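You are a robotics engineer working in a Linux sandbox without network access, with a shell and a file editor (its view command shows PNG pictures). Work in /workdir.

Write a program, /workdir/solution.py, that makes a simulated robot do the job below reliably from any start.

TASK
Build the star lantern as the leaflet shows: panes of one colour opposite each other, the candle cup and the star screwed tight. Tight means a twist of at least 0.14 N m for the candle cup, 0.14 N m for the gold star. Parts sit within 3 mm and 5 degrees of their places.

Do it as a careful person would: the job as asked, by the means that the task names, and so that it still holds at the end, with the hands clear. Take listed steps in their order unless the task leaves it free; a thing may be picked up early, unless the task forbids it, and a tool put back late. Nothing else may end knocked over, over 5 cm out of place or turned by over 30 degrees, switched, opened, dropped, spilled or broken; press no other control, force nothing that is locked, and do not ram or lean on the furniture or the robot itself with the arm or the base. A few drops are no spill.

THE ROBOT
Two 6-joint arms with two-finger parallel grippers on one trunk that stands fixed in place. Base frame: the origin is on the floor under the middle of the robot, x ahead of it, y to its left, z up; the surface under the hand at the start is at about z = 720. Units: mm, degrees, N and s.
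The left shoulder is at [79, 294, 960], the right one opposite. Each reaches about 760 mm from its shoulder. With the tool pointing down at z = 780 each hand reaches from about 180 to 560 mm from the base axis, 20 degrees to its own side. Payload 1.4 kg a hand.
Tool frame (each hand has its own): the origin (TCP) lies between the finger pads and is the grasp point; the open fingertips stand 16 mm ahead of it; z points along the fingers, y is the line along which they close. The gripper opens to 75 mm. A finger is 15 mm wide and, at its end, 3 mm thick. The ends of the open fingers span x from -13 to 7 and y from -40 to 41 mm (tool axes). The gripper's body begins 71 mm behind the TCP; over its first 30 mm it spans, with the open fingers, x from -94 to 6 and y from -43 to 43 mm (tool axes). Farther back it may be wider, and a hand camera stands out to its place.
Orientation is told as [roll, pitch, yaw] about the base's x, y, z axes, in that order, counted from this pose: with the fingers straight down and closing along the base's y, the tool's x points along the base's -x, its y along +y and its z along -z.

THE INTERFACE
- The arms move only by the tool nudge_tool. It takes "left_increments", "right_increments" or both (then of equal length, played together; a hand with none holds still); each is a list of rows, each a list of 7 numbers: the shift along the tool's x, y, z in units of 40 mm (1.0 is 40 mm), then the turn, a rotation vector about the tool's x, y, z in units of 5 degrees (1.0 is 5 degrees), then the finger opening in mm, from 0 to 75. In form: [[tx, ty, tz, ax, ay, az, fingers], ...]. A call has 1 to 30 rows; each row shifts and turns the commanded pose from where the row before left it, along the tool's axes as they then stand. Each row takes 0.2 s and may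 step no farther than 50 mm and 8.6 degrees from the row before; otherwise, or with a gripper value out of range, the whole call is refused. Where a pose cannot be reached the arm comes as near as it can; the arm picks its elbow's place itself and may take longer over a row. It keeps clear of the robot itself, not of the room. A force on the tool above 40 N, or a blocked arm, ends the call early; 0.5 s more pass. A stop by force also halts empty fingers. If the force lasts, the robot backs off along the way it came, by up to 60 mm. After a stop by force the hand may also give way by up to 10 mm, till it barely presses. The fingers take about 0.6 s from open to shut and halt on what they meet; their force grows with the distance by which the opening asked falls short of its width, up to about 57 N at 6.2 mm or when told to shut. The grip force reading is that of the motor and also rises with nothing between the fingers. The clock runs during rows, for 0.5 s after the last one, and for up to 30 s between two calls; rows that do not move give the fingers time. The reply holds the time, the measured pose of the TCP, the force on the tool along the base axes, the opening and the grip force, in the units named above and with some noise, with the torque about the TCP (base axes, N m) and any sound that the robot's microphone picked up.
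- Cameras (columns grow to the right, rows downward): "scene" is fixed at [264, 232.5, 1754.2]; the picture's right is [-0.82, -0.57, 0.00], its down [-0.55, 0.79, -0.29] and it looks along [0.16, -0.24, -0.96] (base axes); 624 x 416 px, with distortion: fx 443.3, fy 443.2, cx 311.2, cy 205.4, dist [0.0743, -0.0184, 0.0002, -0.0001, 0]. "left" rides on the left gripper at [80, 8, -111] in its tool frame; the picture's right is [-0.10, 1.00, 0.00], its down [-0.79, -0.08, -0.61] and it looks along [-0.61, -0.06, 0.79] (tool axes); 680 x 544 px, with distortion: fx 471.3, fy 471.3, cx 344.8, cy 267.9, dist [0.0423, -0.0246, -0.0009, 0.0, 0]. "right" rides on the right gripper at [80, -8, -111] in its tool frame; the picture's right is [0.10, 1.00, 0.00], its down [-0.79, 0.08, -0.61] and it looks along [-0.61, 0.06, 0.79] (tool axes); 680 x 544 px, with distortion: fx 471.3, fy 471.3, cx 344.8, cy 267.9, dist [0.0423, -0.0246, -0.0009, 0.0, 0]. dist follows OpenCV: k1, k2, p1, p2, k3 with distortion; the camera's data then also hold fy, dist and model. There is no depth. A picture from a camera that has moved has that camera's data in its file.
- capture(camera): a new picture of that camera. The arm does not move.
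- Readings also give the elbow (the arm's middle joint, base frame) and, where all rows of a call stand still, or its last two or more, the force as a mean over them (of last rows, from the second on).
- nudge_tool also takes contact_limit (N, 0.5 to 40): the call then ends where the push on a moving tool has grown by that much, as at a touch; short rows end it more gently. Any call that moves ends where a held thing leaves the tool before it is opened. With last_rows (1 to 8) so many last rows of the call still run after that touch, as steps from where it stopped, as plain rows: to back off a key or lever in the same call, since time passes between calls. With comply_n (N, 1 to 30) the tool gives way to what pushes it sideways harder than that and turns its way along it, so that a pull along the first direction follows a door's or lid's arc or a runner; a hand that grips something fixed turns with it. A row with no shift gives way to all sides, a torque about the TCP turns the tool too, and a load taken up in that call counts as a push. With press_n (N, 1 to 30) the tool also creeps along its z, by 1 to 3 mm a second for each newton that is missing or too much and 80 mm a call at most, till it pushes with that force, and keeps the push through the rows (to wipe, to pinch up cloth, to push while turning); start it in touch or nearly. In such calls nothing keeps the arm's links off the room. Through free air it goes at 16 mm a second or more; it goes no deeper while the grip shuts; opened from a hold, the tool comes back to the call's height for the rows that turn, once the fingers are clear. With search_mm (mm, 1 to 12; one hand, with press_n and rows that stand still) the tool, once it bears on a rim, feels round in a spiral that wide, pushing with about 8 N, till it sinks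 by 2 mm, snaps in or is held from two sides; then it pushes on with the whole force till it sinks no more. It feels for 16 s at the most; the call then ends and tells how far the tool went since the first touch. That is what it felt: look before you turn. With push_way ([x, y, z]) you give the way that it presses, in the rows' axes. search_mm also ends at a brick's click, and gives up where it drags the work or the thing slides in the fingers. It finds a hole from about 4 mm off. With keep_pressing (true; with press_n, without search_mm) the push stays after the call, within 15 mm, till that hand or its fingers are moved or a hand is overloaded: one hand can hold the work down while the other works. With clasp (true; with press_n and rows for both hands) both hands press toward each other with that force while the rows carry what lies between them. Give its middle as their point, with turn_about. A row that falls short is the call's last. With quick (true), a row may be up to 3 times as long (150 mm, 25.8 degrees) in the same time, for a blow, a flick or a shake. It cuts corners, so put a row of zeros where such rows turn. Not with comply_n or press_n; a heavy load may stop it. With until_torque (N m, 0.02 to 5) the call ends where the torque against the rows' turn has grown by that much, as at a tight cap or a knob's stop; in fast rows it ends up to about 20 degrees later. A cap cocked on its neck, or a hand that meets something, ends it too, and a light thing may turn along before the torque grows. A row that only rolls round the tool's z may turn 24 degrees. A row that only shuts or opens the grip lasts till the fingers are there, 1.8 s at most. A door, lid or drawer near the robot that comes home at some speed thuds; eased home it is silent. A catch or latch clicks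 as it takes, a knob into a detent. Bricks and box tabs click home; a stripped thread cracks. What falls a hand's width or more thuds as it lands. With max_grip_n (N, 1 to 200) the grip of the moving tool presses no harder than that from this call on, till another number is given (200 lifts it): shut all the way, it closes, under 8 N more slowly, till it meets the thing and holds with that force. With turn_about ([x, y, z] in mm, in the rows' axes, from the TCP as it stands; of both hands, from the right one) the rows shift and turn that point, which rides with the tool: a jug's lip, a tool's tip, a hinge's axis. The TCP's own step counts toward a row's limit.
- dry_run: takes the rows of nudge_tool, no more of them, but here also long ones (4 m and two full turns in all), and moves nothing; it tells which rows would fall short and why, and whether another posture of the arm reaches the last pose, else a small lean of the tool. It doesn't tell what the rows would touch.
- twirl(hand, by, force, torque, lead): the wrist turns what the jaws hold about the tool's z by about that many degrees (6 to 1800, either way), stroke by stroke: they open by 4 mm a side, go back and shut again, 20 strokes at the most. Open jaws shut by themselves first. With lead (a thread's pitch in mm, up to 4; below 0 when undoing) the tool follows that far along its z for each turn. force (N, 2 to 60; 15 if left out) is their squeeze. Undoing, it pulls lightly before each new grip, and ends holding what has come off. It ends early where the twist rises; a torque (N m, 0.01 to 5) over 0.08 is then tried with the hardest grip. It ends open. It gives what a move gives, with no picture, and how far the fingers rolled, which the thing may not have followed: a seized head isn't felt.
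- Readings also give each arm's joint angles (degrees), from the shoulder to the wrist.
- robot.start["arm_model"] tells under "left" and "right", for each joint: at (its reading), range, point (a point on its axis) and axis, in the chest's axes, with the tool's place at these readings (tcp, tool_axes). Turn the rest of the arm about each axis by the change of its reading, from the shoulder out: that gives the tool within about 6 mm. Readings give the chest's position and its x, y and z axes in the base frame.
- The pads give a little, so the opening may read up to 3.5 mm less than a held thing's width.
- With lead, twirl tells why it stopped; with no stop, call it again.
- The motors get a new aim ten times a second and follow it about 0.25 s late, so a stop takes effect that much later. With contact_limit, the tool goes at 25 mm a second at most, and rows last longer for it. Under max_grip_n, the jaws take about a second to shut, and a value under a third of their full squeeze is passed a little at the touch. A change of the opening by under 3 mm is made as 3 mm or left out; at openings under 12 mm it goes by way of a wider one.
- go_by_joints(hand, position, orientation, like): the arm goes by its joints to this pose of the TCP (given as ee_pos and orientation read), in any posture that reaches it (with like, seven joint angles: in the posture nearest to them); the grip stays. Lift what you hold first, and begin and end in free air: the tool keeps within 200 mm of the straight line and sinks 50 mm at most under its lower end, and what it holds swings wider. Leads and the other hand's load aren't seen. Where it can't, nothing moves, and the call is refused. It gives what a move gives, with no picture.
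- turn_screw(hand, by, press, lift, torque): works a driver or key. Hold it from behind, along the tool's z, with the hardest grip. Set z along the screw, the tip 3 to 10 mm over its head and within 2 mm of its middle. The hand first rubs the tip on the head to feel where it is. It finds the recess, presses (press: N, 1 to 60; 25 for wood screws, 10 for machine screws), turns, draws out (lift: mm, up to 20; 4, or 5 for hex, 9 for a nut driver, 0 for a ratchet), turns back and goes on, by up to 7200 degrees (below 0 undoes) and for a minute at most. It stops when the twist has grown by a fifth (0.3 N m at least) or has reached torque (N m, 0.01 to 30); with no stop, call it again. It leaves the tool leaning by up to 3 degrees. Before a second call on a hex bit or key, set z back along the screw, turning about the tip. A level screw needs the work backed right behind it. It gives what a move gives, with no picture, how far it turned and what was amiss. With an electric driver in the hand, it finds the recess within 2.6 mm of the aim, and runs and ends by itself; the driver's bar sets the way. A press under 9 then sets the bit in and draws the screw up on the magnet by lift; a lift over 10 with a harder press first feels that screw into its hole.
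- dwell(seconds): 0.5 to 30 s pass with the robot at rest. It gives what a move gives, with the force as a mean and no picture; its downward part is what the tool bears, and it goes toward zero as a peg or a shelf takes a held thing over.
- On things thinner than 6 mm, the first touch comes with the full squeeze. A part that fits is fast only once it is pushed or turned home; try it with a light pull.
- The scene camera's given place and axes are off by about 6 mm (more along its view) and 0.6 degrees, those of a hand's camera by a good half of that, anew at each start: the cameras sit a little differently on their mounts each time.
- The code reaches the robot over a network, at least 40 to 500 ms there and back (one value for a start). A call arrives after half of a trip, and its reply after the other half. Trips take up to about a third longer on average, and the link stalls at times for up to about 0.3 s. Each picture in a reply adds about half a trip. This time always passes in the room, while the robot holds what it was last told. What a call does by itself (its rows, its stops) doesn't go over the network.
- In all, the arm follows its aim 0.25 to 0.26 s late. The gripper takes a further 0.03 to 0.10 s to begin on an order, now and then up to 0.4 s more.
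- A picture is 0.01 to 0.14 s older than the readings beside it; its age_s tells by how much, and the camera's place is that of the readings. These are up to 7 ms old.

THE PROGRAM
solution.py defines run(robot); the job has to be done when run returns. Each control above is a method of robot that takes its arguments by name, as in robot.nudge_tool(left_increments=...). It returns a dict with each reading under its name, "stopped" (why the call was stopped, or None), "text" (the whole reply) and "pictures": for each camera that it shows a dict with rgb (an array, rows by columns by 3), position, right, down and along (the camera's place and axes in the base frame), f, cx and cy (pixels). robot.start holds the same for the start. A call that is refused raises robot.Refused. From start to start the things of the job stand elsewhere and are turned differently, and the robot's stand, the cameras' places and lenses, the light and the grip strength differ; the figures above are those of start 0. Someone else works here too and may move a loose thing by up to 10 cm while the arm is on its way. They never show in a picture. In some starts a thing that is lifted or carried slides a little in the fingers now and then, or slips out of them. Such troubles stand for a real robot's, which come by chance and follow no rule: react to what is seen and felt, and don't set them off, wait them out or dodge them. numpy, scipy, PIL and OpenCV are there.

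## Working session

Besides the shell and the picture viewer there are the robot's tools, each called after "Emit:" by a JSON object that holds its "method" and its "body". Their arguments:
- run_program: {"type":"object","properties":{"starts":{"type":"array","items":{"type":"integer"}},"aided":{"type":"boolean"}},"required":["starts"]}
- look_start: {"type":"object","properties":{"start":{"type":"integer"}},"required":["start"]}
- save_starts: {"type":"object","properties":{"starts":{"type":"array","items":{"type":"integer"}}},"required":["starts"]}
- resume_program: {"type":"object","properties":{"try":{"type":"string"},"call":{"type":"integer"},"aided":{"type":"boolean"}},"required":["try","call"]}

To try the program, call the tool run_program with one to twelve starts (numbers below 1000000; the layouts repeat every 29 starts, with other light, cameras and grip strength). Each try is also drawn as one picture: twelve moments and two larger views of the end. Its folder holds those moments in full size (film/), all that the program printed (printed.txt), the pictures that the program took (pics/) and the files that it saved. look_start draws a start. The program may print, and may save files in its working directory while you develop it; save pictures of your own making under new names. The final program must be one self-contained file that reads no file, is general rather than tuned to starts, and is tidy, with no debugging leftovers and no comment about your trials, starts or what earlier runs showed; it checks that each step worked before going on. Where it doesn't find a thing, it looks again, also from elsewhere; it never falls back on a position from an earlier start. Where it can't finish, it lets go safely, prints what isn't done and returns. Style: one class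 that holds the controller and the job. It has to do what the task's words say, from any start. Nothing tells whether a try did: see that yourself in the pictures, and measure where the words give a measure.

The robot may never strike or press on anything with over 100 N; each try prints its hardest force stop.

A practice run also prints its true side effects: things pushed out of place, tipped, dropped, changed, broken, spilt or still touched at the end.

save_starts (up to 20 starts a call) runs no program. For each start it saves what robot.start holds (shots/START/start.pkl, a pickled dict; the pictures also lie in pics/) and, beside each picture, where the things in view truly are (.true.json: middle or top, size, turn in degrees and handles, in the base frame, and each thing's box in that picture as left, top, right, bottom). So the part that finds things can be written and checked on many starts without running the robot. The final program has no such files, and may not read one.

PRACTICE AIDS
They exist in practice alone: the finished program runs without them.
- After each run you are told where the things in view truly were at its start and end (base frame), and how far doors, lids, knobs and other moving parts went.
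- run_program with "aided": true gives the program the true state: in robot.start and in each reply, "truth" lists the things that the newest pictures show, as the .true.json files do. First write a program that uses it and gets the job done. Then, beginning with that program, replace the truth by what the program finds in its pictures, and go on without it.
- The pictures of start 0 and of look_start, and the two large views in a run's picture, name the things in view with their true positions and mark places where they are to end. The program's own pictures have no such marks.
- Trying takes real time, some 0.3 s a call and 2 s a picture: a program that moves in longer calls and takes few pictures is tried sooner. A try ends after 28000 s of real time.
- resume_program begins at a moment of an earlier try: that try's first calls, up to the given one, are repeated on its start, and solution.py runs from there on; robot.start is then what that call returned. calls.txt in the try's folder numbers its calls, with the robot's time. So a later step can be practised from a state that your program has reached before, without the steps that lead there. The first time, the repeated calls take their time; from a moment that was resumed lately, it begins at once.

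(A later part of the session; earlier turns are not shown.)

```bash
cd /workdir; cat src/b_arm.py src/c_vision.py
```

```text
    # ---------------------------------------------------------------- where the arms truly are

    def loads(self, arm, joints):
        """The hand's weight on each joint, scaled to about one."""
        frames = self.links(arm, joints)
        middle = frames[4] @ (-35, 0, -110, 1)
        levers = [np.cross(frames[n, ..., :3, axis], (middle - frames[n, ..., 3])[..., :3])[..., 2] / -scale
                  for n, axis, scale in ((0, 1, 450), (1, 1, 300), (2, 1, 120), (3, 0, 70), (3, 2, 12))]
        return np.stack([0 * levers[0]] + levers, -1)

    def skew(self, arm, joints):
        """By how much the joints truly stand off their readings, as far as the pictures have shown."""
        load = self.loads(arm, joints)
        _, offset, sag, play, free = arm.errors.reshape(5, 6)
        return offset + sag * load + play * np.tanh(5 * load) + free

    @staticmethod
    def stand(arm):
        return moved(pose(arm.foot), arm.errors[:6]) @ pose(-arm.foot)

    def true_links(self, arm, joints=None):
        joints = arm.joints if joints is None else joints
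        return self.stand(arm) @ self.links(arm, joints + self.skew(arm, joints))

    def tool(self, arm, joints=None):
        return self.true_links(arm, joints)[-1]

    def reach(self, arm, tools):
        """The joint readings at which the true tool has these poses; NaN where it cannot."""
        true = self.backward(arm, inverse(self.stand(arm)) @ tools)
        joints, near = true.copy(), ((true > LOWEST - 8) & (true < HIGHEST + 8)).all(-1)
        joints[near] -= self.skew(arm, true[near] - self.skew(arm, true[near]))
        return np.where(((joints > LOWEST) & (joints < HIGHEST)).all(-1, keepdims=True), joints, np.nan)

    def error_map(self, arm, point):
        """How each of the arm's errors shifts and turns a point that rides on the tool."""
        jacobian, load = self.jacobian(arm, arm.joints, point), self.loads(arm, arm.joints)
        stand = np.eye(6)
        stand[:3, 3:] = np.radians(np.cross(np.eye(3), point - arm.foot)).T
        return np.c_[stand, jacobian, jacobian * load, jacobian * np.tanh(5 * load), jacobian]

    def learn(self, arm, view):
        """Takes a hand camera's fitted pose into the estimate of its arm's errors."""
        gain = arm.doubt @ self.error_map(arm, view.guess[:3, 3]).T @ np.linalg.inv(view.spread)
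        arm.errors = arm.errors + gain @ difference(view.pose, view.guess)
        kept = np.linalg.inv(np.linalg.inv(view.spread) + np.linalg.inv(9 * view.doubt))
        arm.doubt = arm.doubt - gain @ (view.spread - kept) @ gain.T
        self.carry_along(arm)

    def carry_along(self, arm):
        if arm.held:
            arm.held.pose = self.tool(arm) @ arm.grasp

    def read(self, reply):
        """Takes over the readings of a reply. The tool's pose refines the coarser joint readings.

        A link trails its motor by its backlash, but a brisk step throws it ahead.
        """
        self.reply = reply
        for arm in self.arms:
            read = np.array(reply[arm.name + '_joint angles'])[[0, 1, 3, 4, 5, 6]]
            joints = (read - (0, 0, 90, 90, 90, 0)) * (-arm.side, 1, 1, 1, arm.side, arm.side)
            axes = Rotation.from_euler('xyz', reply[arm.name + '_orientation'], degrees=True).as_matrix() @ DOWN
            tool, scale = pose(reply[arm.name + '_ee_pos'], axes), np.array([3, 3, 3, 1, 1, 1.0])
            jacobian = self.jacobian(arm, joints, tool[:3, 3]) / scale[:, None]
            miss = difference(tool, self.forward(arm, joints)) / scale
            joints = joints + np.linalg.solve(jacobian.T @ jacobian + np.eye(6), jacobian.T @ miss)
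            step, arm.motors = joints - arm.motors, joints
            joints = np.where(np.abs(step) > THROW, joints + np.sign(step) * BACKLASH,
                              np.clip(arm.joints, joints - BACKLASH, joints + BACKLASH))
            fade = np.r_[np.ones(24), np.exp(-np.abs(joints - arm.joints) / 8)]
            arm.errors = arm.errors * fade
            arm.doubt = arm.doubt * np.outer(fade, fade) + np.diag((1 - fade ** 2) * ARM_DOUBT ** 2)
            arm.joints, arm.width = joints, reply[arm.name + '_gripper_width']
            self.carry_along(arm)

    # ---------------------------------------------------------------- moving against joint friction

    def band(self, arm, joints):
        """How far each joint's aim has to lie off the middle of its friction band to keep it moving."""
        return arm.wear * (FRICTION + LOAD_FRICTION * np.abs(self.loads(arm, joints)))

    def resting(self, arm, joints):
        """The aim that keeps joints in the middle of their friction band, under the weight of the hand and its part."""
        aim = joints - SAG * self.loads(arm, joints) - arm.bias
        if arm.held:
            middle = placed(self.forward(arm, joints) @ arm.grasp, arm.held.shape.middle * Z)
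            aim = aim + self.lean(arm, joints, HANDLING[arm.held.kind].weight * Z, middle)
        return aim

    def anchor(self, arm):
        """Gives the arm an absolute aim where it stands, as the sum of many steps does not stay true."""
        for rise in (0, 2):
            arm.aimed = np.clip(self.resting(arm, arm.joints) - (0, rise, 0, 0, 0, 0), LOWEST, HIGHEST)
            tool = self.forward(arm, arm.aimed)
            angles = Rotation.from_matrix(tool[:3, :3] @ DOWN).as_euler('xyz', degrees=True)
            try:
                self.read(self.robot.go_by_joints(hand=arm.name, position=tool[:3, 3].tolist(), orientation=angles.tolist()))
                arm.adrift = False
                return
            except self.robot.Refused:
                continue
        arm.aimed, arm.adrift = arm.joints, True

    def play(self, arm, aims, **options):
        """Sends joint aims, one a row. Tells whether they all ran."""
        rows = []
        for aim in aims:
            for count in range(1, 9):
                tools = self.forward(arm, np.linspace(arm.aimed, aim, count + 1))
                steps = np.array([difference(step, np.eye(4)) for step in inverse(tools[:-1]) @ tools[1:]])
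                if (np.linalg.norm(steps.reshape(-1, 2, 3), axis=2) < (49, 8.4)).all():
                    break
            rows += [[*(step[:3] / 40).tolist(), *(step[3:] / 5).tolist(), float(arm.opening)] for step in steps]
            arm.aimed = aim
        for chunk in np.array_split(rows, -(-len(rows) // 30)):
            self.read(self.robot.nudge_tool(**{arm.name + '_increments': chunk.tolist()}, max_grip_n=arm.squeeze, **options))
            if self.reply['stopped']:
                arm.stop = self.reply['stopped']
                self.anchor(arm)
                return False
        return True

    def lean(self, arm, joints, force, point):
        """How far the aims must lie beyond the joints for a point on the tool to bear on something with a force."""
        return np.degrees(self.jacobian(arm, joints, point)[:3].T @ force) / STIFFNESS

    def follow(self, arm, path, speed=1.0, learn=True, push=None, **options):
        """Runs along a joint path, with each joint's aim ahead of it by its friction, or keeping up a push."""
        path = np.array(path)
        tools, turns = self.forward(arm, path), np.diff(path, axis=0)
        lengths = np.maximum(np.linalg.norm(np.diff(tools[:, :3, 3], axis=0), axis=1) / 28, np.abs(turns).max(1) / 5)
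        marks = np.r_[0, np.cumsum(lengths + 1e-6)]
        share = np.linspace(0, 1, int(1.4 * marks[-1] / speed) + 3)
        share = marks[-1] * share ** 2 * (3 - 2 * share)
        postures = np.array([np.interp(share, marks, column) for column in path.T]).T
        ways, steps = np.zeros(6), np.diff(postures, axis=0)
        aims = []
        for posture, step in zip(postures[1:], steps):
            ways = np.where(np.abs(step) > 0.15 / len(steps), np.sign(step), ways)
            lean = self.lean(arm, posture, *push) if push else 0
            aims.append(self.resting(arm, posture) + ways * self.band(arm, posture) + lean)
        done = self.play(arm, aims + [aims[-1], aims[-1] if push else self.resting(arm, path[-1])], **options)
        if done and learn:
            short = (path[-1] - arm.joints) * ways * (np.abs(steps[-3:].sum(0)) > 0.4) / self.band(arm, path[-1])
            arm.wear = np.clip(arm.wear + np.clip(0.15 * short, -0.05, 0.05), 0.6, 1.6)
        return done

    def trim(self, arm, goal, point, weights, tries=10):
        """Taps single joints with short pulses until the weighted miss of a point on the tool is below one."""
        choices = np.array(list(itertools.product((0, 1), repeat=6)), float)[1:]
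        jacobian = weights @ self.jacobian(arm, goal, point)
        effect, band = (jacobian ** 2).sum(0), self.band(arm, goal)
        for attempt in range(tries):
            miss = jacobian @ (goal - arm.joints)
            if miss @ miss < 1 + 0.2 * max(attempt - 3, 0):
                return True
            used = jacobian * choices[:, None]
            normal = used.transpose(0, 2, 1) @ used + np.diag(0.1 * effect + 1e-3)
            steps = np.linalg.solve(normal, (miss @ used)[..., None])[..., 0]
            scatter = choices * band * 0.1 + 0.3 * np.abs(steps)
            step = steps[(((miss - steps @ jacobian.T) ** 2).sum(1) + scatter ** 2 @ effect).argmin()]
            ways, before = np.sign(step), arm.joints
            side = (ways > 0).astype(int), np.arange(6)
            pulse = self.resting(arm, before) + ways * arm.kick[side] * band + 1.2 * step
            if not self.play(arm, [pulse, pulse, self.resting(arm, before + step)]):
                return False
            gone = (arm.joints - before) * ways
            change = 0.5 * (np.abs(step) - gone) / band + 0.07 * (gone < 0.04)
            arm.kick[side] += np.abs(ways) * np.clip(change, -0.25, 0.25)
            arm.kick = np.clip(arm.kick, 0.5, 2.2)
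            strayed = (gone <= 0) & (np.abs(arm.joints - before) > 0.25)
            arm.bias = np.clip(arm.bias + strayed * np.sign(arm.joints - before) * 0.5 * band, -2 * band, 2 * band)
        return np.linalg.norm(jacobian @ (goal - arm.joints)) < 1

    def relax(self, arm):
        """Lets the arm rest where it stands, without pushing."""
        self.play(arm, [self.resting(arm, arm.joints)] * 2)

    def fingers(self, arm, opening, squeeze=None):
        """Sets the opening, or shuts the fingers with a given force."""
        arm.opening, arm.squeeze = min(opening, 75), squeeze or arm.squeeze
        self.play(arm, [arm.aimed] * (3 if opening == 0 else 1))

    # ---------------------------------------------------------------- fitting models to pictures

    @staticmethod
    def view_of(picture, name):
        left, _, right = np.linalg.svd(np.array([picture['right'], picture['down'], picture['along']]).T)
        image = np.asarray(picture['rgb'], np.float32)
        return Record(name=name, image=image, size=np.array(image.shape[1::-1]), maps=None, screens=[],
                      focal=np.array([picture['f'], picture.get('fy', picture['f'])]),
                      centre=np.array([picture['cx'], picture['cy']]),
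                      dist=np.array(picture.get('dist', [0.0] * 5), float),
                      pose=pose(picture['position'], left @ right))

    @staticmethod
    def project(view, points):
        local = (points - view.pose[:3, 3]) @ view.pose[:3, :3]
        depth = np.maximum(local[..., 2], 1.0)
        x, y = local[..., 0] / depth, local[..., 1] / depth
        k1, k2, p1, p2 = view.dist[:4]
        r2 = np.minimum(x * x + y * y, 2.0)
        gain = 1 + r2 * (k1 + r2 * k2)
        return np.stack([x * gain + 2 * p1 * x * y + p2 * (r2 + 2 * x * x),
                         y * gain + 2 * p2 * x * y + p1 * (r2 + 2 * y * y)], -1) * view.focal + view.centre

    @staticmethod
    def at_height(view, pixels, height):
        """Where the rays through some pixels meet a level plane."""
        lens = np.c_[np.r_[np.diag(view.focal), [[0, 0]]], np.r_[view.centre, 1]]
        flat = cv2.undistortPoints(np.array(pixels, float).reshape(-1, 1, 2), lens, view.dist).reshape(-1, 2)
        rays = np.c_[flat, np.ones(len(flat))] @ view.pose[:3, :3].T
        return view.pose[:3, 3] + rays * (height - view.pose[2, 3]) / np.minimum(rays[:, 2:], -1e-3)

    def visible(self, view, points, bodies):
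        """Which points lie in the picture with no body in front of them."""
        eye, along = view.pose[:3, 3], view.pose[:3, 2]
        pixels = self.project(view, points)
        shown = ((points - eye) @ along > 20) & (pixels > 4).all(1) & (pixels < view.size - 5).all(1)
        planes, boxes = solids_of([*view.screens, *bodies])
        corners, depths = self.project(view, boxes), (boxes - eye) @ along
        margin = np.where(depths.min(1) < 10, 1e6, 8 * view.focal[0] / depths.min(1).clip(10))[:, None]
        low, high = corners.min(1) - margin, corners.max(1) + margin
        u, v = pixels[:, :1], pixels[:, 1:]
        point, solid = np.nonzero((u > low[:, 0]) & (u < high[:, 0]) & (v > low[:, 1]) & (v < high[:, 1])
                                  & shown[:, None] & (depths.max(1) > 0))
        room = (planes[..., 3] - 0.4 - planes[..., :3] @ eye)[solid]
        rate = np.einsum('nkd,nd->nk', planes[solid, :, :3], points[point] - eye) + 1e-9
        reach = room / rate
        hidden = np.where(rate < 0, reach, 0).max(1, initial=0) < np.where(rate > 0, reach, 1).min(1, initial=1)
        shown[point[hidden]] = False
        return shown

    @staticmethod
    def edge_marks(view, body, spacing):
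        """Points along a body's edges, with the edges' directions, in the body's frame."""
        eye = placed(inverse(body.pose), view.pose[:3, 3])
        edges = [body.shape.edges]
        for radius, foot, top in body.shape.rods:
            sides = np.arctan2(eye[1], eye[0]) + np.array([-1, 1]) * np.arccos(radius / max(np.hypot(*eye[:2]), radius))
            edges.append([[(radius * np.cos(a), radius * np.sin(a), z) for z in (foot, top)] for a in sides])
        edges = np.concatenate(edges)
        along, sight = edges[:, 1] - edges[:, 0], edges.mean(1) - eye
        across = along - unit(sight) * (along * unit(sight)).sum(1, keepdims=True)
        length = np.linalg.norm(across, axis=1) / np.linalg.norm(sight, axis=1) * view.focal[0]
        counts = np.clip(np.round(length / spacing), 1, 60).astype(int)
        index = np.repeat(np.arange(len(edges)), counts)
        share = (np.arange(len(index)) - np.repeat(np.cumsum(counts) - counts, counts) + 0.7) / (counts[index] + 0.4)
        return edges[index, 0] + share[:, None] * along[index], unit(along)[index]

    def outlines(self, view, bodies, others, spacing=5.0):
        """For each body, those of its edge marks that the view can see."""
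        marks = [self.edge_marks(view, body, spacing) for body in bodies]
        points = np.concatenate([placed(body.pose, mark[0]) for body, mark in zip(bodies, marks)])
        shown = np.split(self.visible(view, points, [*bodies, *others]), np.cumsum([len(mark[0]) for mark in marks]))
        return [(mark[0][seen], mark[1][seen]) for mark, seen in zip(marks, shown)]

    def traced(self, view, body, marks):
        """World points, pixels and picture normals of a body's outline at its present pose."""
        points = placed(body.pose, marks[0])
        pixels = self.project(view, points)
        tangents = unit(self.project(view, placed(body.pose, marks[0] + marks[1])) - pixels)
        return points, pixels, tangents[:, ::-1] * [-1, 1]

    @staticmethod
    def nearest_edges(view, pixels, normals, width):
        """How far along each normal the likeliest picture edge lies, and how distinct it is."""
        steps = np.arange(-int(5 * width) - 5, int(5 * width) + 6) / 2
        tangents = normals[:, ::-1] * [-1, 1]
        profile = 0
        for side in (-1.5, 0, 1.5):
            grid = (pixels + side * tangents)[:, None] + steps[:, None] * normals[:, None]
            profile = profile + cv2.remap(view.image, grid.astype(np.float32), None, cv2.INTER_LINEAR,
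                                          borderMode=cv2.BORDER_REPLICATE) / 3
        slope = np.linalg.norm(profile[:, 4:] - profile[:, :-4], axis=2)
        before, here, after = slope[:, :-2], slope[:, 1:-1], slope[:, 2:]
        contrast = here / (np.linalg.norm(profile[:, 3:-3], axis=2) + 60) * ((here > before) & (here >= after))
        best = (np.minimum(contrast, 0.2) * np.exp(-0.5 * (steps[3:-3] / width) ** 2)).argmax(1)
        pick = np.arange(len(best)), best
        fraction = (before - after)[pick] / np.minimum((before - 2 * here + after)[pick], -1e-6)
        return steps[3:-3][best] + 0.25 * np.clip(fraction, -1, 1), np.clip((contrast[pick] - 0.015) / 0.06, 0, 1)

    def solve(self, matches, free, width, rounds=2):
        """Moves the free cameras and bodies so that matched points land on their picture edges."""
        slots = {id(item): slice(6 * n, 6 * n + 6) for n, item in enumerate(free)}
        for _ in range(rounds):
            normal, pull = np.zeros((6 * len(free),) * 2), np.zeros(6 * len(free))
            for item in free:
                slot, firmness = slots[id(item)], np.linalg.inv(item.spread)
                normal[slot, slot], pull[slot] = firmness, firmness @ difference(item.guess, item.pose)
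            for view, body, own, goals, normals, weights in matches:
                points = placed(body.pose, own)
                misses = ((goals - self.project(view, points)) * normals).sum(1)
                local = (points - view.pose[:3, 3]) @ view.pose[:3, :3]
                slope = np.c_[normals, -(normals * local[:, :2]).sum(1) / local[:, 2]] * view.focal[0] / local[:, 2:]
                slope = slope @ view.pose[:3, :3].T
                jacobian = np.zeros((len(own), len(pull)))
                for item, sign in ((view, -1), (body, 1), (getattr(body, 'carrier', None), 1)):
                    if id(item) in slots:
                        lever = np.radians(np.cross(points - item.pose[:3, 3], slope))
                        jacobian[:, slots[id(item)]] = sign * np.c_[slope, lever]
                weights = weights / (1 + (2 * misses / width) ** 2) / max(width, 1)
                normal += jacobian.T @ (jacobian * weights[:, None])
                pull += jacobian.T @ (misses * weights)
            doubt = np.linalg.inv(normal)
            for item in free:
                slot, before = slots[id(item)], item.pose
                item.pose, item.doubt = moved(item.pose, (doubt @ pull)[slot]), doubt[slot, slot]
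                for rider in getattr(item, 'riders', ()):
                    rider.pose, rider.guess = item.pose @ inverse(before) @ np.array([rider.pose, rider.guess])

    def matched(self, view, body, marks, width):
        """Pairs a body's marks with the picture edges within about some width."""
        _, pixels, normals = self.traced(view, body, marks)
        offsets, weights = self.nearest_edges(view, pixels, normals, width)
        return view, body, marks[0], pixels + offsets[:, None] * normals, normals, weights

    def fit(self, views, bodies, free, others=(), widths=(3, 2, 1.4, 1, 0.8)):
        """Refines poses by their edges. Each view and body is told how many marks it has and what share fits."""
        pairs = [(view, body) for view in views for body in bodies]
        for number, width in enumerate(widths):
            if number in (0, 2):
                marks = [mark for view in views for mark in self.outlines(view, bodies, others)]
            matches = [self.matched(view, body, mark, width) for (view, body), mark in zip(pairs, marks) if len(mark[0])]
            self.solve(matches, free, width)
        for item in [*views, *bodies]:
            item.marks = item.hits = 0
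        for view, body, own, goals, normals, weights in matches:
            misses = ((goals - self.project(view, placed(body.pose, own))) * normals).sum(1)
            for item in (view, body):
                item.marks += len(own)
                item.hits += (weights * np.exp(-(misses / 0.9) ** 2)).sum()
        for item in [*views, *bodies]:
            item.score = item.hits / (item.marks + 5)

    @staticmethod
    def edge_maps(view):
        """For eight directions, how near each pixel is to an edge of that direction."""
        if view.maps is None:
            view.scale = 1 if view.name == 'scene' else 2
            image = cv2.GaussianBlur(view.image, (0, 0), 0.5 * view.scale + 0.1)
            light = np.linalg.norm(image, axis=2) + 60
            across, down = cv2.Sobel(image, -1, 1, 0) / 8, cv2.Sobel(image, -1, 0, 1) / 8
            xx, yy, xy = [(a * b).sum(2) / light ** 2 for a, b in ((across, across), (down, down), (across, down))]
            size = np.sqrt(xx + yy)
            ridge = size > 0.7 * cv2.dilate(size, np.ones((3, 3), np.uint8))
            strength = np.clip((size - 0.006) / 0.025, 0, 1) * ridge
            angle = np.arctan2(2 * xy, xx - yy) * 4 / np.pi
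            maps = []
            for direction in range(8):
                layer = strength * np.clip(2.4 - 2 * np.abs((angle - direction + 4) % 8 - 4), 0, 1)
                layer = cv2.dilate(layer, np.ones((2 * view.scale - 1,) * 2, np.uint8))[::view.scale, ::view.scale]
                layer = cv2.GaussianBlur(layer, (0, 0), 0.7)
                maps.append(layer - 0.5 * cv2.blur(layer, (13, 13)))
            view.maps = np.array(maps, np.float32)
        return view.maps

    def search(self, view, bodies, item, starts, radius, others=(), keep=1, fixed=True):
        """Slides the outline over the picture from each starting pose of a camera or body. Gives the best poses."""
        maps = self.edge_maps(view)
        span = int(np.ceil(radius / view.scale))
        windows = sliding_window_view(np.pad(maps, ((0, 0), (span, span), (span, span))), (2 * span + 1,) * 2, (1, 2))
        penalty = 1 - 0.2 * (np.hypot(*np.mgrid[-span:span + 1, -span:span + 1]) / span) ** 2
        origin, guess, found, marks = item.pose, item.guess, [], None
        for start in starts:
            item.pose = start
            if marks is None or item is not view:
                marks = self.outlines(view, bodies, others, 3.0 * view.scale)
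                stride = 1 + sum(len(mark[0]) for mark in marks) // 400
                marks = [(points[::stride], along[::stride]) for points, along in marks]
            traces = [self.traced(view, body, mark) for body, mark in zip(bodies, marks)]
            pixels, normals = (np.concatenate([trace[n] for trace in traces]) for n in (1, 2))
            if len(pixels) < 8:
                continue
            cells = np.clip(np.round(pixels / view.scale).astype(int), 0, np.array(maps.shape[:0:-1]) - 1)
            directions = np.round(np.arctan2(normals[:, 1], normals[:, 0]) * 8 / np.pi).astype(int) % 8
            total = sum(windows[d, y, x] for d, (x, y) in zip(directions, cells)) * penalty / (len(cells) + 10)
            for _ in range(keep):
                _, best, _, cell = cv2.minMaxLoc(total)
                found.append((best, start, marks, traces, (np.array(cell) - span) * view.scale))
                cv2.circle(total, cell, 2, -1.0, -1)
        poses = []
        for _, start, marks, traces, shift in sorted(found, key=lambda entry: -entry[0])[:keep]:
            item.pose = start
            item.guess = guess if fixed else start
            self.solve([(view, body, mark[0], trace[1] + shift, np.tile(axis, (len(mark[0]), 1)), np.ones(len(mark[0])))
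                        for body, mark, trace in zip(bodies, marks, traces) for axis in np.eye(2)], [item], 8 + radius / 4)
            poses.append(item.pose)
        item.pose = origin
        return poses

    def match(self, view, bodies, item, starts, radius, others=(), keep=3):
        """Searches for a camera's or body's pose in one picture, refines the candidates and keeps the best."""
        best = (0.0, 0, item.pose, item.spread)
        for candidate in self.search(view, bodies, item, starts, radius, others, keep):
            item.pose = candidate
            self.fit([view], bodies, [item], others, (7, 4.5, 3, 2, 1.3, 0.8))
            if item.score > best[0]:
                best = item.score, item.marks, item.pose, item.doubt
        item.score, item.marks, item.pose, item.doubt = best
        return item.score
```

```bash
cd /workdir; cat src/c_look.py src/d_survey.py
```

```text
    # ---------------------------------------------------------------- looking

    def known(self, but=()):
        skipped = [id(body) for body in but]
        return [body for body in self.things if body.pose is not None and id(body) not in skipped]

    def resting_things(self, but=()):
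        return self.known([arm.held for arm in self.arms] + list(but))

    def snap(self, name):
        return self.view_of(self.robot.capture(camera=name)['pictures'][name], name)

    def look_over(self):
        """A picture of the scene camera, whose pose is known once the board has been found."""
        view = self.snap('scene')
        view.screens = [body for arm in self.arms for body in self.arm_bodies(arm, 5)]
        view.pose = view.guess = self.scene_pose if self.board else view.pose
        view.spread, view.sure = spread(0.3, 0.02), True
        return view

    def find_mount(self, arm, view):
        """Finds how the camera sits on its hand from the outline of the open fingers."""
        given = inverse(self.forward(arm, arm.joints)) @ view.pose
        lines = [(FINGER_OUTLINE + (0, arm.width / 2, 0)) * (1, sign, 1) for sign in (-1, 1)]
        fingers = Record(shape=shape([edge for line in lines for edge in zip(line, line[1:])]), pose=np.eye(4))
        own = Record(**{**vars(view), 'pose': given, 'guess': given, 'spread': spread(2.5, 0.2),
                        'screens': [Record(shape=PALM, pose=pose(-99 * Z))]})
        score = self.match(own, [fingers], own, [given @ pose(depth * Z) for depth in range(-6, 7, 2)], 26, keep=4)
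        if score > arm.mount_score:
            arm.mount, arm.mount_score = own.pose if score > 0.6 else given, score
        arm.lens = {name: vars(view)[name] for name in ('size', 'focal', 'centre', 'dist')}

    def screen(self, arm, view):
        """Tells a hand camera's view what its own fingers and the other arm hide."""
        tool = view.pose @ inverse(arm.mount)
        view.screens = [Record(shape=PALM, pose=tool, blur=2), *self.arm_bodies(self.other(arm), 4)] + [
            Record(shape=form, pose=tool @ pose(sign * arm.width / 2 * Y), blur=1.5) for sign, form in FINGERS.items()]

    def tool_doubt(self, arm, point):
        errors = self.error_map(arm, point)
        return errors @ arm.doubt @ errors.T + spread(0.4, 0.08)

    def draws(self, item, count):
        """A body's or camera's guessed pose, and others scattered as widely as the guess is doubtful."""
        changes = self.random.multivariate_normal(np.zeros(6), item.spread, count)
        return [item.guess] + [moved(item.guess, change) for change in changes]

    def place_view(self, view, marks):
        """Fits a hand camera's pose to some bodies. Tells how surprising the result is."""
        wide = np.sqrt(view.spread.diagonal()[3:].max())
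        self.match(view, marks, view, self.draws(view, 4 + int(12 * wide)), 16 + 14 * wide, self.known(marks),
                   keep=2 + int(2 * wide))
        change = difference(view.pose, view.guess)
        surprise = change @ np.linalg.solve(view.spread, change)
        view.fair = view.score > (0.45 if view.marks > 150 else 0.55) and view.marks > 20 and surprise < 20 + view.marks / 6
        return surprise

    def look(self, arm, unsure=()):
        """A picture of a hand's camera, placed by the edges of the things at rest in it.

        Things whose place is unsure are only used if the others do not suffice.
        """
        view = self.snap(arm.name)
        if arm.mount_score < 0.8 and arm.width > 60 and not arm.held:
            self.find_mount(arm, view)
        view.pose = view.guess = self.tool(arm) @ arm.mount
        view.spread = self.tool_doubt(arm, view.pose[:3, 3])
        self.screen(arm, view)
        marks = [body for body in self.resting_things(unsure) if body.firm]
        view.sure = self.place_view(view, marks) < 60 and view.score > 0.52 and view.marks > 120
        if view.sure:
            self.learn(arm, view)
            view.fair, view.guess, view.spread = True, view.pose, 9 * view.doubt + spread(0.3, 0.05)
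        elif not view.fair and unsure:
            view.spread = 3 * view.spread
            self.place_view(view, marks + [body for body in unsure if body.pose is not None])
        if not view.fair:
            view.pose = view.guess
        self.screen(arm, view)
        return view

    def stations(self, arm, point, distances):
        """Free postures from which the arm's camera sees a point above its fingers."""
        spots = [placed(arm.mount, distance * unit(Z - 0.2 * Y)) for distance in distances]
        tools = np.array([held_at(point, yaw, tilt) @ pose(-spot) for spot in spots
                          for yaw in range(-120, 121, 15) for tilt in (-25, -10, 5, 20, 32, 44, 56)])
        postures = self.reach(arm, tools)
        postures, other = postures[self.leeway(postures) > 3], self.other(arm)
        bodies = self.obstacles(arm) + [body for posture in other.soon for body in self.arm_bodies(other, 12, posture)]
        return postures[self.clearance(arm, postures, bodies, 75) > 17] if len(postures) else postures

    def insight(self, arm, posture, subjects):
        """How doubtful, measured by their slack, some bodies would remain after a picture from a posture."""
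        view = Record(pose=self.tool(arm, posture) @ arm.mount, spread=spread(2, 0.5), **arm.lens)
        view.guess = view.pose
        self.screen(arm, view)
        bodies = subjects + self.known(subjects)
        matches = [(view, body, mark[0], *self.traced(view, body, mark)[1:], np.full(len(mark[0]), 0.5))
                   for body, mark in zip(bodies, self.outlines(view, bodies, [], 14)) if len(mark[0])]
        for body in subjects:
            body.guess = body.pose
        self.solve(matches, [view, *subjects], 1, rounds=1)
        return sum(np.log(self.vagueness(body) + 0.3) for body in subjects)

    def tolerance(self, body):
        """Turns a body's error in base axes into shares of its slack. A leaning pane may lean a little more or less."""
        if body.kind not in HANDLING:
            return np.eye(6)
        slack, across = np.array(HANDLING[body.kind].slack), unit(np.cross(Z, body.pose[:3, 0]))
        if body.kind != 'pane':
            return np.diag(1 / slack) @ self.in_axes(body.pose)
        slack[3] += 8 * abs(body.pose[2, 1])
        return np.diag(1 / slack) @ self.in_axes(pose(axes=np.c_[np.cross(across, Z), across, Z]))

    def vagueness(self, body):
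        return np.trace(self.tolerance(body) @ body.doubt @ self.tolerance(body).T)

    def watch(self, arm, point, subjects, distances=(170, 215, 270, 330), avoid=(), steep=0):
        """Takes an arm to where its camera will learn most about some bodies. Tells whether there was such a place."""
        postures = self.stations(arm, point, distances)
        if len(postures) < 12:
            postures = np.r_[postures, self.stations(arm, point, (390, 450))]
        for used in avoid:
            eyes = (self.tool(arm, postures) @ arm.mount)[:, :3, 3]
            postures = postures[unit(eyes - point) @ unit(used.pose[:3, 3] - point) < 0.93]
        postures = self.random.permutation(postures)[:70]
        costs = [self.insight(arm, posture, subjects) + np.abs(posture - arm.joints).max() / 400
                 + steep * unit(point - (self.tool(arm, posture) @ arm.mount)[:3, 3])[2] for posture in postures]
        for index in np.argsort(costs)[:4]:
            path = self.route(arm, postures[index])
            if path is not None:
                self.travel(arm, postures[index], path)
                self.open_wide(arm)
                return True
        return False

    def tint(self, view, colour):
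        """How well each pixel has a part's colour, judged against the grey of the board."""
        spots = placed(self.board.pose, np.mgrid[-200:120:20, -400:401:20, 0:1].reshape(3, -1).T)
        pixels = self.project(view, spots[self.visible(view, spots, self.known())]).round().astype(int)
        if len(pixels) > 15:
            self.greys[view.name] = np.median(view.image[pixels[:, 1], pixels[:, 0]], 0)
        grey = self.greys.get(view.name, np.full(3, 170, np.float32))
        red, green, blue = np.moveaxis(np.log(view.image / grey + 0.03), -1, 0)
        warm, yellow, lit = red - green, green - blue, ramp(np.maximum(red, green), -1.8, -1.2)
        return lit * {
            'brass': lambda: ramp(yellow, 0.42, 0.65) * ramp(warm, 0.8, 0.6) * ramp(warm, -0.05, 0.05),
            'wood': lambda: ramp(warm, 0.27, 0.35) * ramp(warm, 0.7, 0.6) * ramp(yellow, 0.15, 0.25) * ramp(yellow, 0.7, 0.55),
            'red': lambda: ramp(warm - yellow, 0.2, 0.4),
            'green': lambda: ramp(warm, -0.12, -0.25),
            'wax': lambda: ramp(blue, 0.05, 0.2) * ramp(yellow, 0.2, 0.1),
            'post': lambda: ramp(yellow, 0.06, 0.12) * ramp(yellow, 0.3, 0.22) * ramp(warm, 0.22, 0.15) * ramp(red, -0.3, 0),
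            'tin': lambda: ramp(warm, 0.02, 0.05) * ramp(warm, 0.3, 0.2) * ramp(yellow, 0.25, 0.15),
        }[colour]()

    def silhouette(self, view, bodies):
        mask = np.zeros(view.image.shape[:2], np.uint8)
        for body in bodies:
            for solid in body.shape.solids:
                corners = placed(body.pose, solid)
                if ((corners - view.pose[:3, 3]) @ view.pose[:3, 2]).max() > 10:
                    cv2.fillConvexPoly(mask, cv2.convexHull(self.project(view, corners).round().astype(np.int32)), 1)
        return mask

    def stands_out(self, view, body, tint, open_ground):
        """How much more of its colour there is within a body's silhouette than around it."""
        inside = self.silhouette(view, [body])
        width = 14 * view.focal[0] / np.linalg.norm(view.pose[:3, 3] - body.pose[:3, 3])
        around = cv2.dilate(inside, np.ones((2 * int(min(width, 30)) + 1,) * 2, np.uint8)) > inside
        inside, around = (inside > 0) & open_ground, around & open_ground
        return (tint[inside].sum() - 0.7 * tint[around].sum()) / (inside.sum() + 10)

    def ground(self, point):
        """The height of the board or the table under a point."""
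        x, y, _ = placed(inverse(self.board.pose), point)
        return self.board.pose[2, 3] - 9 * (not (-215 < x < 125 and abs(y) < 420))

    def ways_to_rest(self, part, point, step, safe=False):
        """The poses in which a part may stand or lie with its middle over a point; if safe, without rolling away."""
        way = HANDLING[part.kind]
        return [pose((*point[:2], self.ground(point) + height)) @ spun(yaw) @ spun(tip, X) @ spun(roll)
                @ pose(-part.shape.middle * Z) for tip, roll, height in way.stances + ([] if safe else way.falls)
                for yaw in range(0, 360 if tip % 180 else 360 // len(way.turns), step)]

    def by_colour(self, view, part, starts, radius, tint):
        """Slides a part's silhouette from each starting pose over a map of its colour. Gives the poses, best first."""
        span, found = int(radius), []
        tint = np.pad(tint.astype(np.float32) - 0.4, span)
        for start in starts:
            inside = self.silhouette(view, [Record(shape=part.shape, pose=start)])
            x, y, width, height = cv2.boundingRect(inside)
            if width:
                _, best, _, cell = cv2.minMaxLoc(cv2.matchTemplate(
                    tint[y:y + height + 2 * span, x:x + width + 2 * span],
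                    inside[y:y + height, x:x + width].astype(np.float32), cv2.TM_CCORR))
                middle = placed(start, part.shape.middle * Z)
                shifted = self.at_height(view, self.project(view, middle) + cell - span, middle[2])[0]
                found.append((best, pose(shifted - middle) @ start))
        return [entry[1] for entry in sorted(found, key=lambda entry: -entry[0])]

    def settle_on(self, view, part, starts, radius, tint, open_ground):
        """Fits a part at rest from several starting poses. Gives its merit by edges and colour, and its pose."""
        others, best, candidates = self.known([part]), (0, None), []
        if part.kind == 'star':
            part.spread = spread(5, 7)
            for part.guess in self.by_colour(view, part, starts, radius, tint * open_ground)[:8]:
                candidates += self.search(view, [part], part, self.draws(part, 10), radius / 8, others, 2)
        else:
            part.spread = spread((30, 30, 0.7), (0.4, 0.4, 30))
            for tipped in {round(start[2, 2], 2) for start in starts}:
                alike = [start for start in starts if round(start[2, 2], 2) == tipped]
                candidates += self.search(view, [part], part, alike, radius, others, 2 + len(alike) // 12, fixed=False)
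        for candidate in candidates:
            part.pose = part.guess = candidate
            self.fit([view], [part], [part], others)
            colour = 0.8 if part.kind == 'roof' else self.stands_out(view, part, tint, open_ground)
            merit = part.score * (0.5 + 0.6 * np.clip(colour, -0.3, 0.8))
            best = max(best, (merit, part.pose), key=lambda entry: entry[0])
        return best

    def find(self, view, part, near=None):
        """Looks for a loose part all over a picture: near patches of its colour, by its edges."""
        part.pose = None
        tint = self.tint(view, part.colour)
        alike = [body for body in self.known([self.board]) if body.colour == part.colour or body.kind == 'roof']
        open_ground = cv2.dilate(self.silhouette(view, alike), np.ones((3, 3), np.uint8)) == 0
        cells = np.mgrid[0:view.size[1]:3, 0:view.size[0]:3][::-1].reshape(2, -1).T
        spots = self.at_height(view, cells, self.board.pose[2, 3] + min(part.shape.middle, 20))
        x, y, _ = placed(inverse(self.board.pose), spots).T
        usable = (x > -268) & (x < 125) & (np.abs(y) < 430)
        if near is not None:
            usable &= np.linalg.norm(spots - near, axis=1) < 45
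        cells, spots = cells[usable], spots[usable]
        shown = self.visible(view, spots, [self.board])
        cells, spots = cells[shown], spots[shown]
        if len(spots) < 50:
            return False
        scales = view.focal[0] / np.linalg.norm(spots - view.pose[:3, 3], axis=1)
        sizes, best = np.ptp(part.shape.cloud, axis=0), (0, None)
        size, blur = sizes.max(), min(sizes[0] * np.median(scales) / 4, 15)
        strength = cv2.GaussianBlur(tint * open_ground, (0, 0), blur)
        strength = (strength - 0.7 * cv2.blur(strength, (int(10 * blur),) * 2))[cells[:, 1], cells[:, 0]]
        for _ in range(5):
            peak = strength.argmax()
            if strength[peak] < 0.03 or best[0] > 0.66:
                break
            starts, radius = self.ways_to_rest(part, spots[peak], 6 if size > 100 else 15), (0.3 * size + 18) * scales[peak]
            best = max(best, self.settle_on(view, part, starts, radius, tint, open_ground), key=lambda entry: entry[0])
            strength = strength * (np.linalg.norm(spots - spots[peak], axis=1) > 0.4 * size + 12)
        part.merit, part.pose = best if best[0] > 0.36 else (0, None)
        return part.pose is not None

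    def find_board(self, view):
        """Finds the board in the scene camera's picture, and corrects that camera by it."""
        board = Record(kind='board', shape=SHAPES['board'], spread=spread((200, 200, 1), (0.01, 0.01, 2)))
        base = shape(np.r_[SHAPES['board'].edges, SHAPES['base'].edges], [pillar(65, 0, 17.7)])
        both = Record(shape=base, pose=pose((600, 0, 729)), guess=pose((600, 0, 729)), spread=board.spread)
        starts = [pose((x, y, 729)) @ spun(yaw) for x in (480, 600, 720) for y in (-180, -60, 60, 180) for yaw in (-3, 0, 3)]
        self.match(view, [both], both, starts, 40)
        view.spread = spread(5, 0.4)
        self.fit([view], [both], [both, view])
        if both.score > 0.4:
            board.pose, self.scene_pose = both.pose, view.pose
            return board

    # ---------------------------------------------------------------- finding the parts

    def survey(self):
        """Finds the board and the parts, and lets each arm find out where it truly is."""
        self.things, self.board = [], None
        for arm in self.arms:
            self.anchor(arm)
        board = self.find_board(self.look_over())
        if board is None:
            for arm in self.arms:
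                self.follow(arm, [arm.joints, arm.home])
            board = self.find_board(self.look_over())
        if board is None:
            raise Setback('the board is not to be seen')
        self.board, self.base = self.add('board', board.pose), self.add('base', board.pose)
        self.posts = [self.add('post', board.pose @ socket) for socket in POST_RACK]
        self.panes = [self.add('pane', board.pose @ slot) for slot in PANE_RACK]
        self.go_home()
        view = self.look_over()
        self.frame, self.roof, self.candle, self.cup, self.star = loose = [
            self.add(kind) for kind in ('frame', 'roof', 'candle', 'cup', 'star')]
        for part in loose:
            self.find(view, part)
        self.tell_colours(view)
        for arm in self.arms:
            self.calibrate(arm)

    def calibrate(self, arm):
        """Looks at the board from several sides, until the arm's errors are known."""
        views = []
        for spot in [(0, 0, 0), (-90, 170 * arm.side, 0), (-40, 60 * arm.side, 0), (-60, 0, 0), (0, 0, 0)]:
            if len(views) < 3 and self.watch(arm, placed(self.board.pose, spot), [self.base], (340, 400), views):
                view = self.look(arm, [self.star])
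                views += [view] * int(view.sure)
        self.travel(arm, arm.home)

    def tell_colours(self, view):
        """Sorts the panes into the two reddest and the two greenest."""
        redness = self.tint(view, 'red') - self.tint(view, 'green')
        grid = np.mgrid[-40:41:5, -1.5:1.6:3, 10:125:5].reshape(3, -1).T

        def judged(pane):
            points = placed(pane.pose, grid)
            pixels = self.project(view, points[self.visible(view, points, self.known())]).round().astype(int)
            return redness[pixels[:, 1], pixels[:, 0]].sum() / (len(pixels) + 10)

        for pane, colour in zip(sorted(self.panes, key=judged), ('green', 'green', 'red', 'red')):
            pane.colour = colour

    def locate(self, part):
        """Looks for a part: from above with the arms out of the way, then with the hands' cameras."""
        self.go_home()
        for spot in [None, None, (-120, 0), (-120, -150), (-120, 150), (20, -250), (20, 250), (-230, -100), (-230, 100), (60, 0)]:
            if spot is None:
                view = self.look_over()
            else:
                arm = self.arms[int(spot[1] <= 0)]
                if not self.watch(arm, placed(self.board.pose, (*spot, 0)), [], (300, 360), steep=3):
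                    continue
                view = self.look(arm)
            if self.find(view, part) and self.inspect(part):
                return
        raise Setback(f'the {part.kind} is not to be found')

    def inspect(self, part):
        """Finds out from close by just how a part rests. Tells whether it is there."""
        believed, middle = part.pose, placed(part.pose, part.shape.middle * Z)
        for arm in sorted(self.arms, key=lambda arm: np.linalg.norm(arm.foot - middle)):
            part.pose, part.firm, part.spread = believed, False, spread(5, 10)
            if not arm.held and self.watch(arm, middle, [part], (215, 270, 330), steep=5):
                view = self.look(arm, [part])
                if part.kind != 'star' and self.confirm(view, part):
                    return True
                if self.find(view, part, middle) and self.confirm(view, part):
                    return True
        part.pose = None
        return False
```

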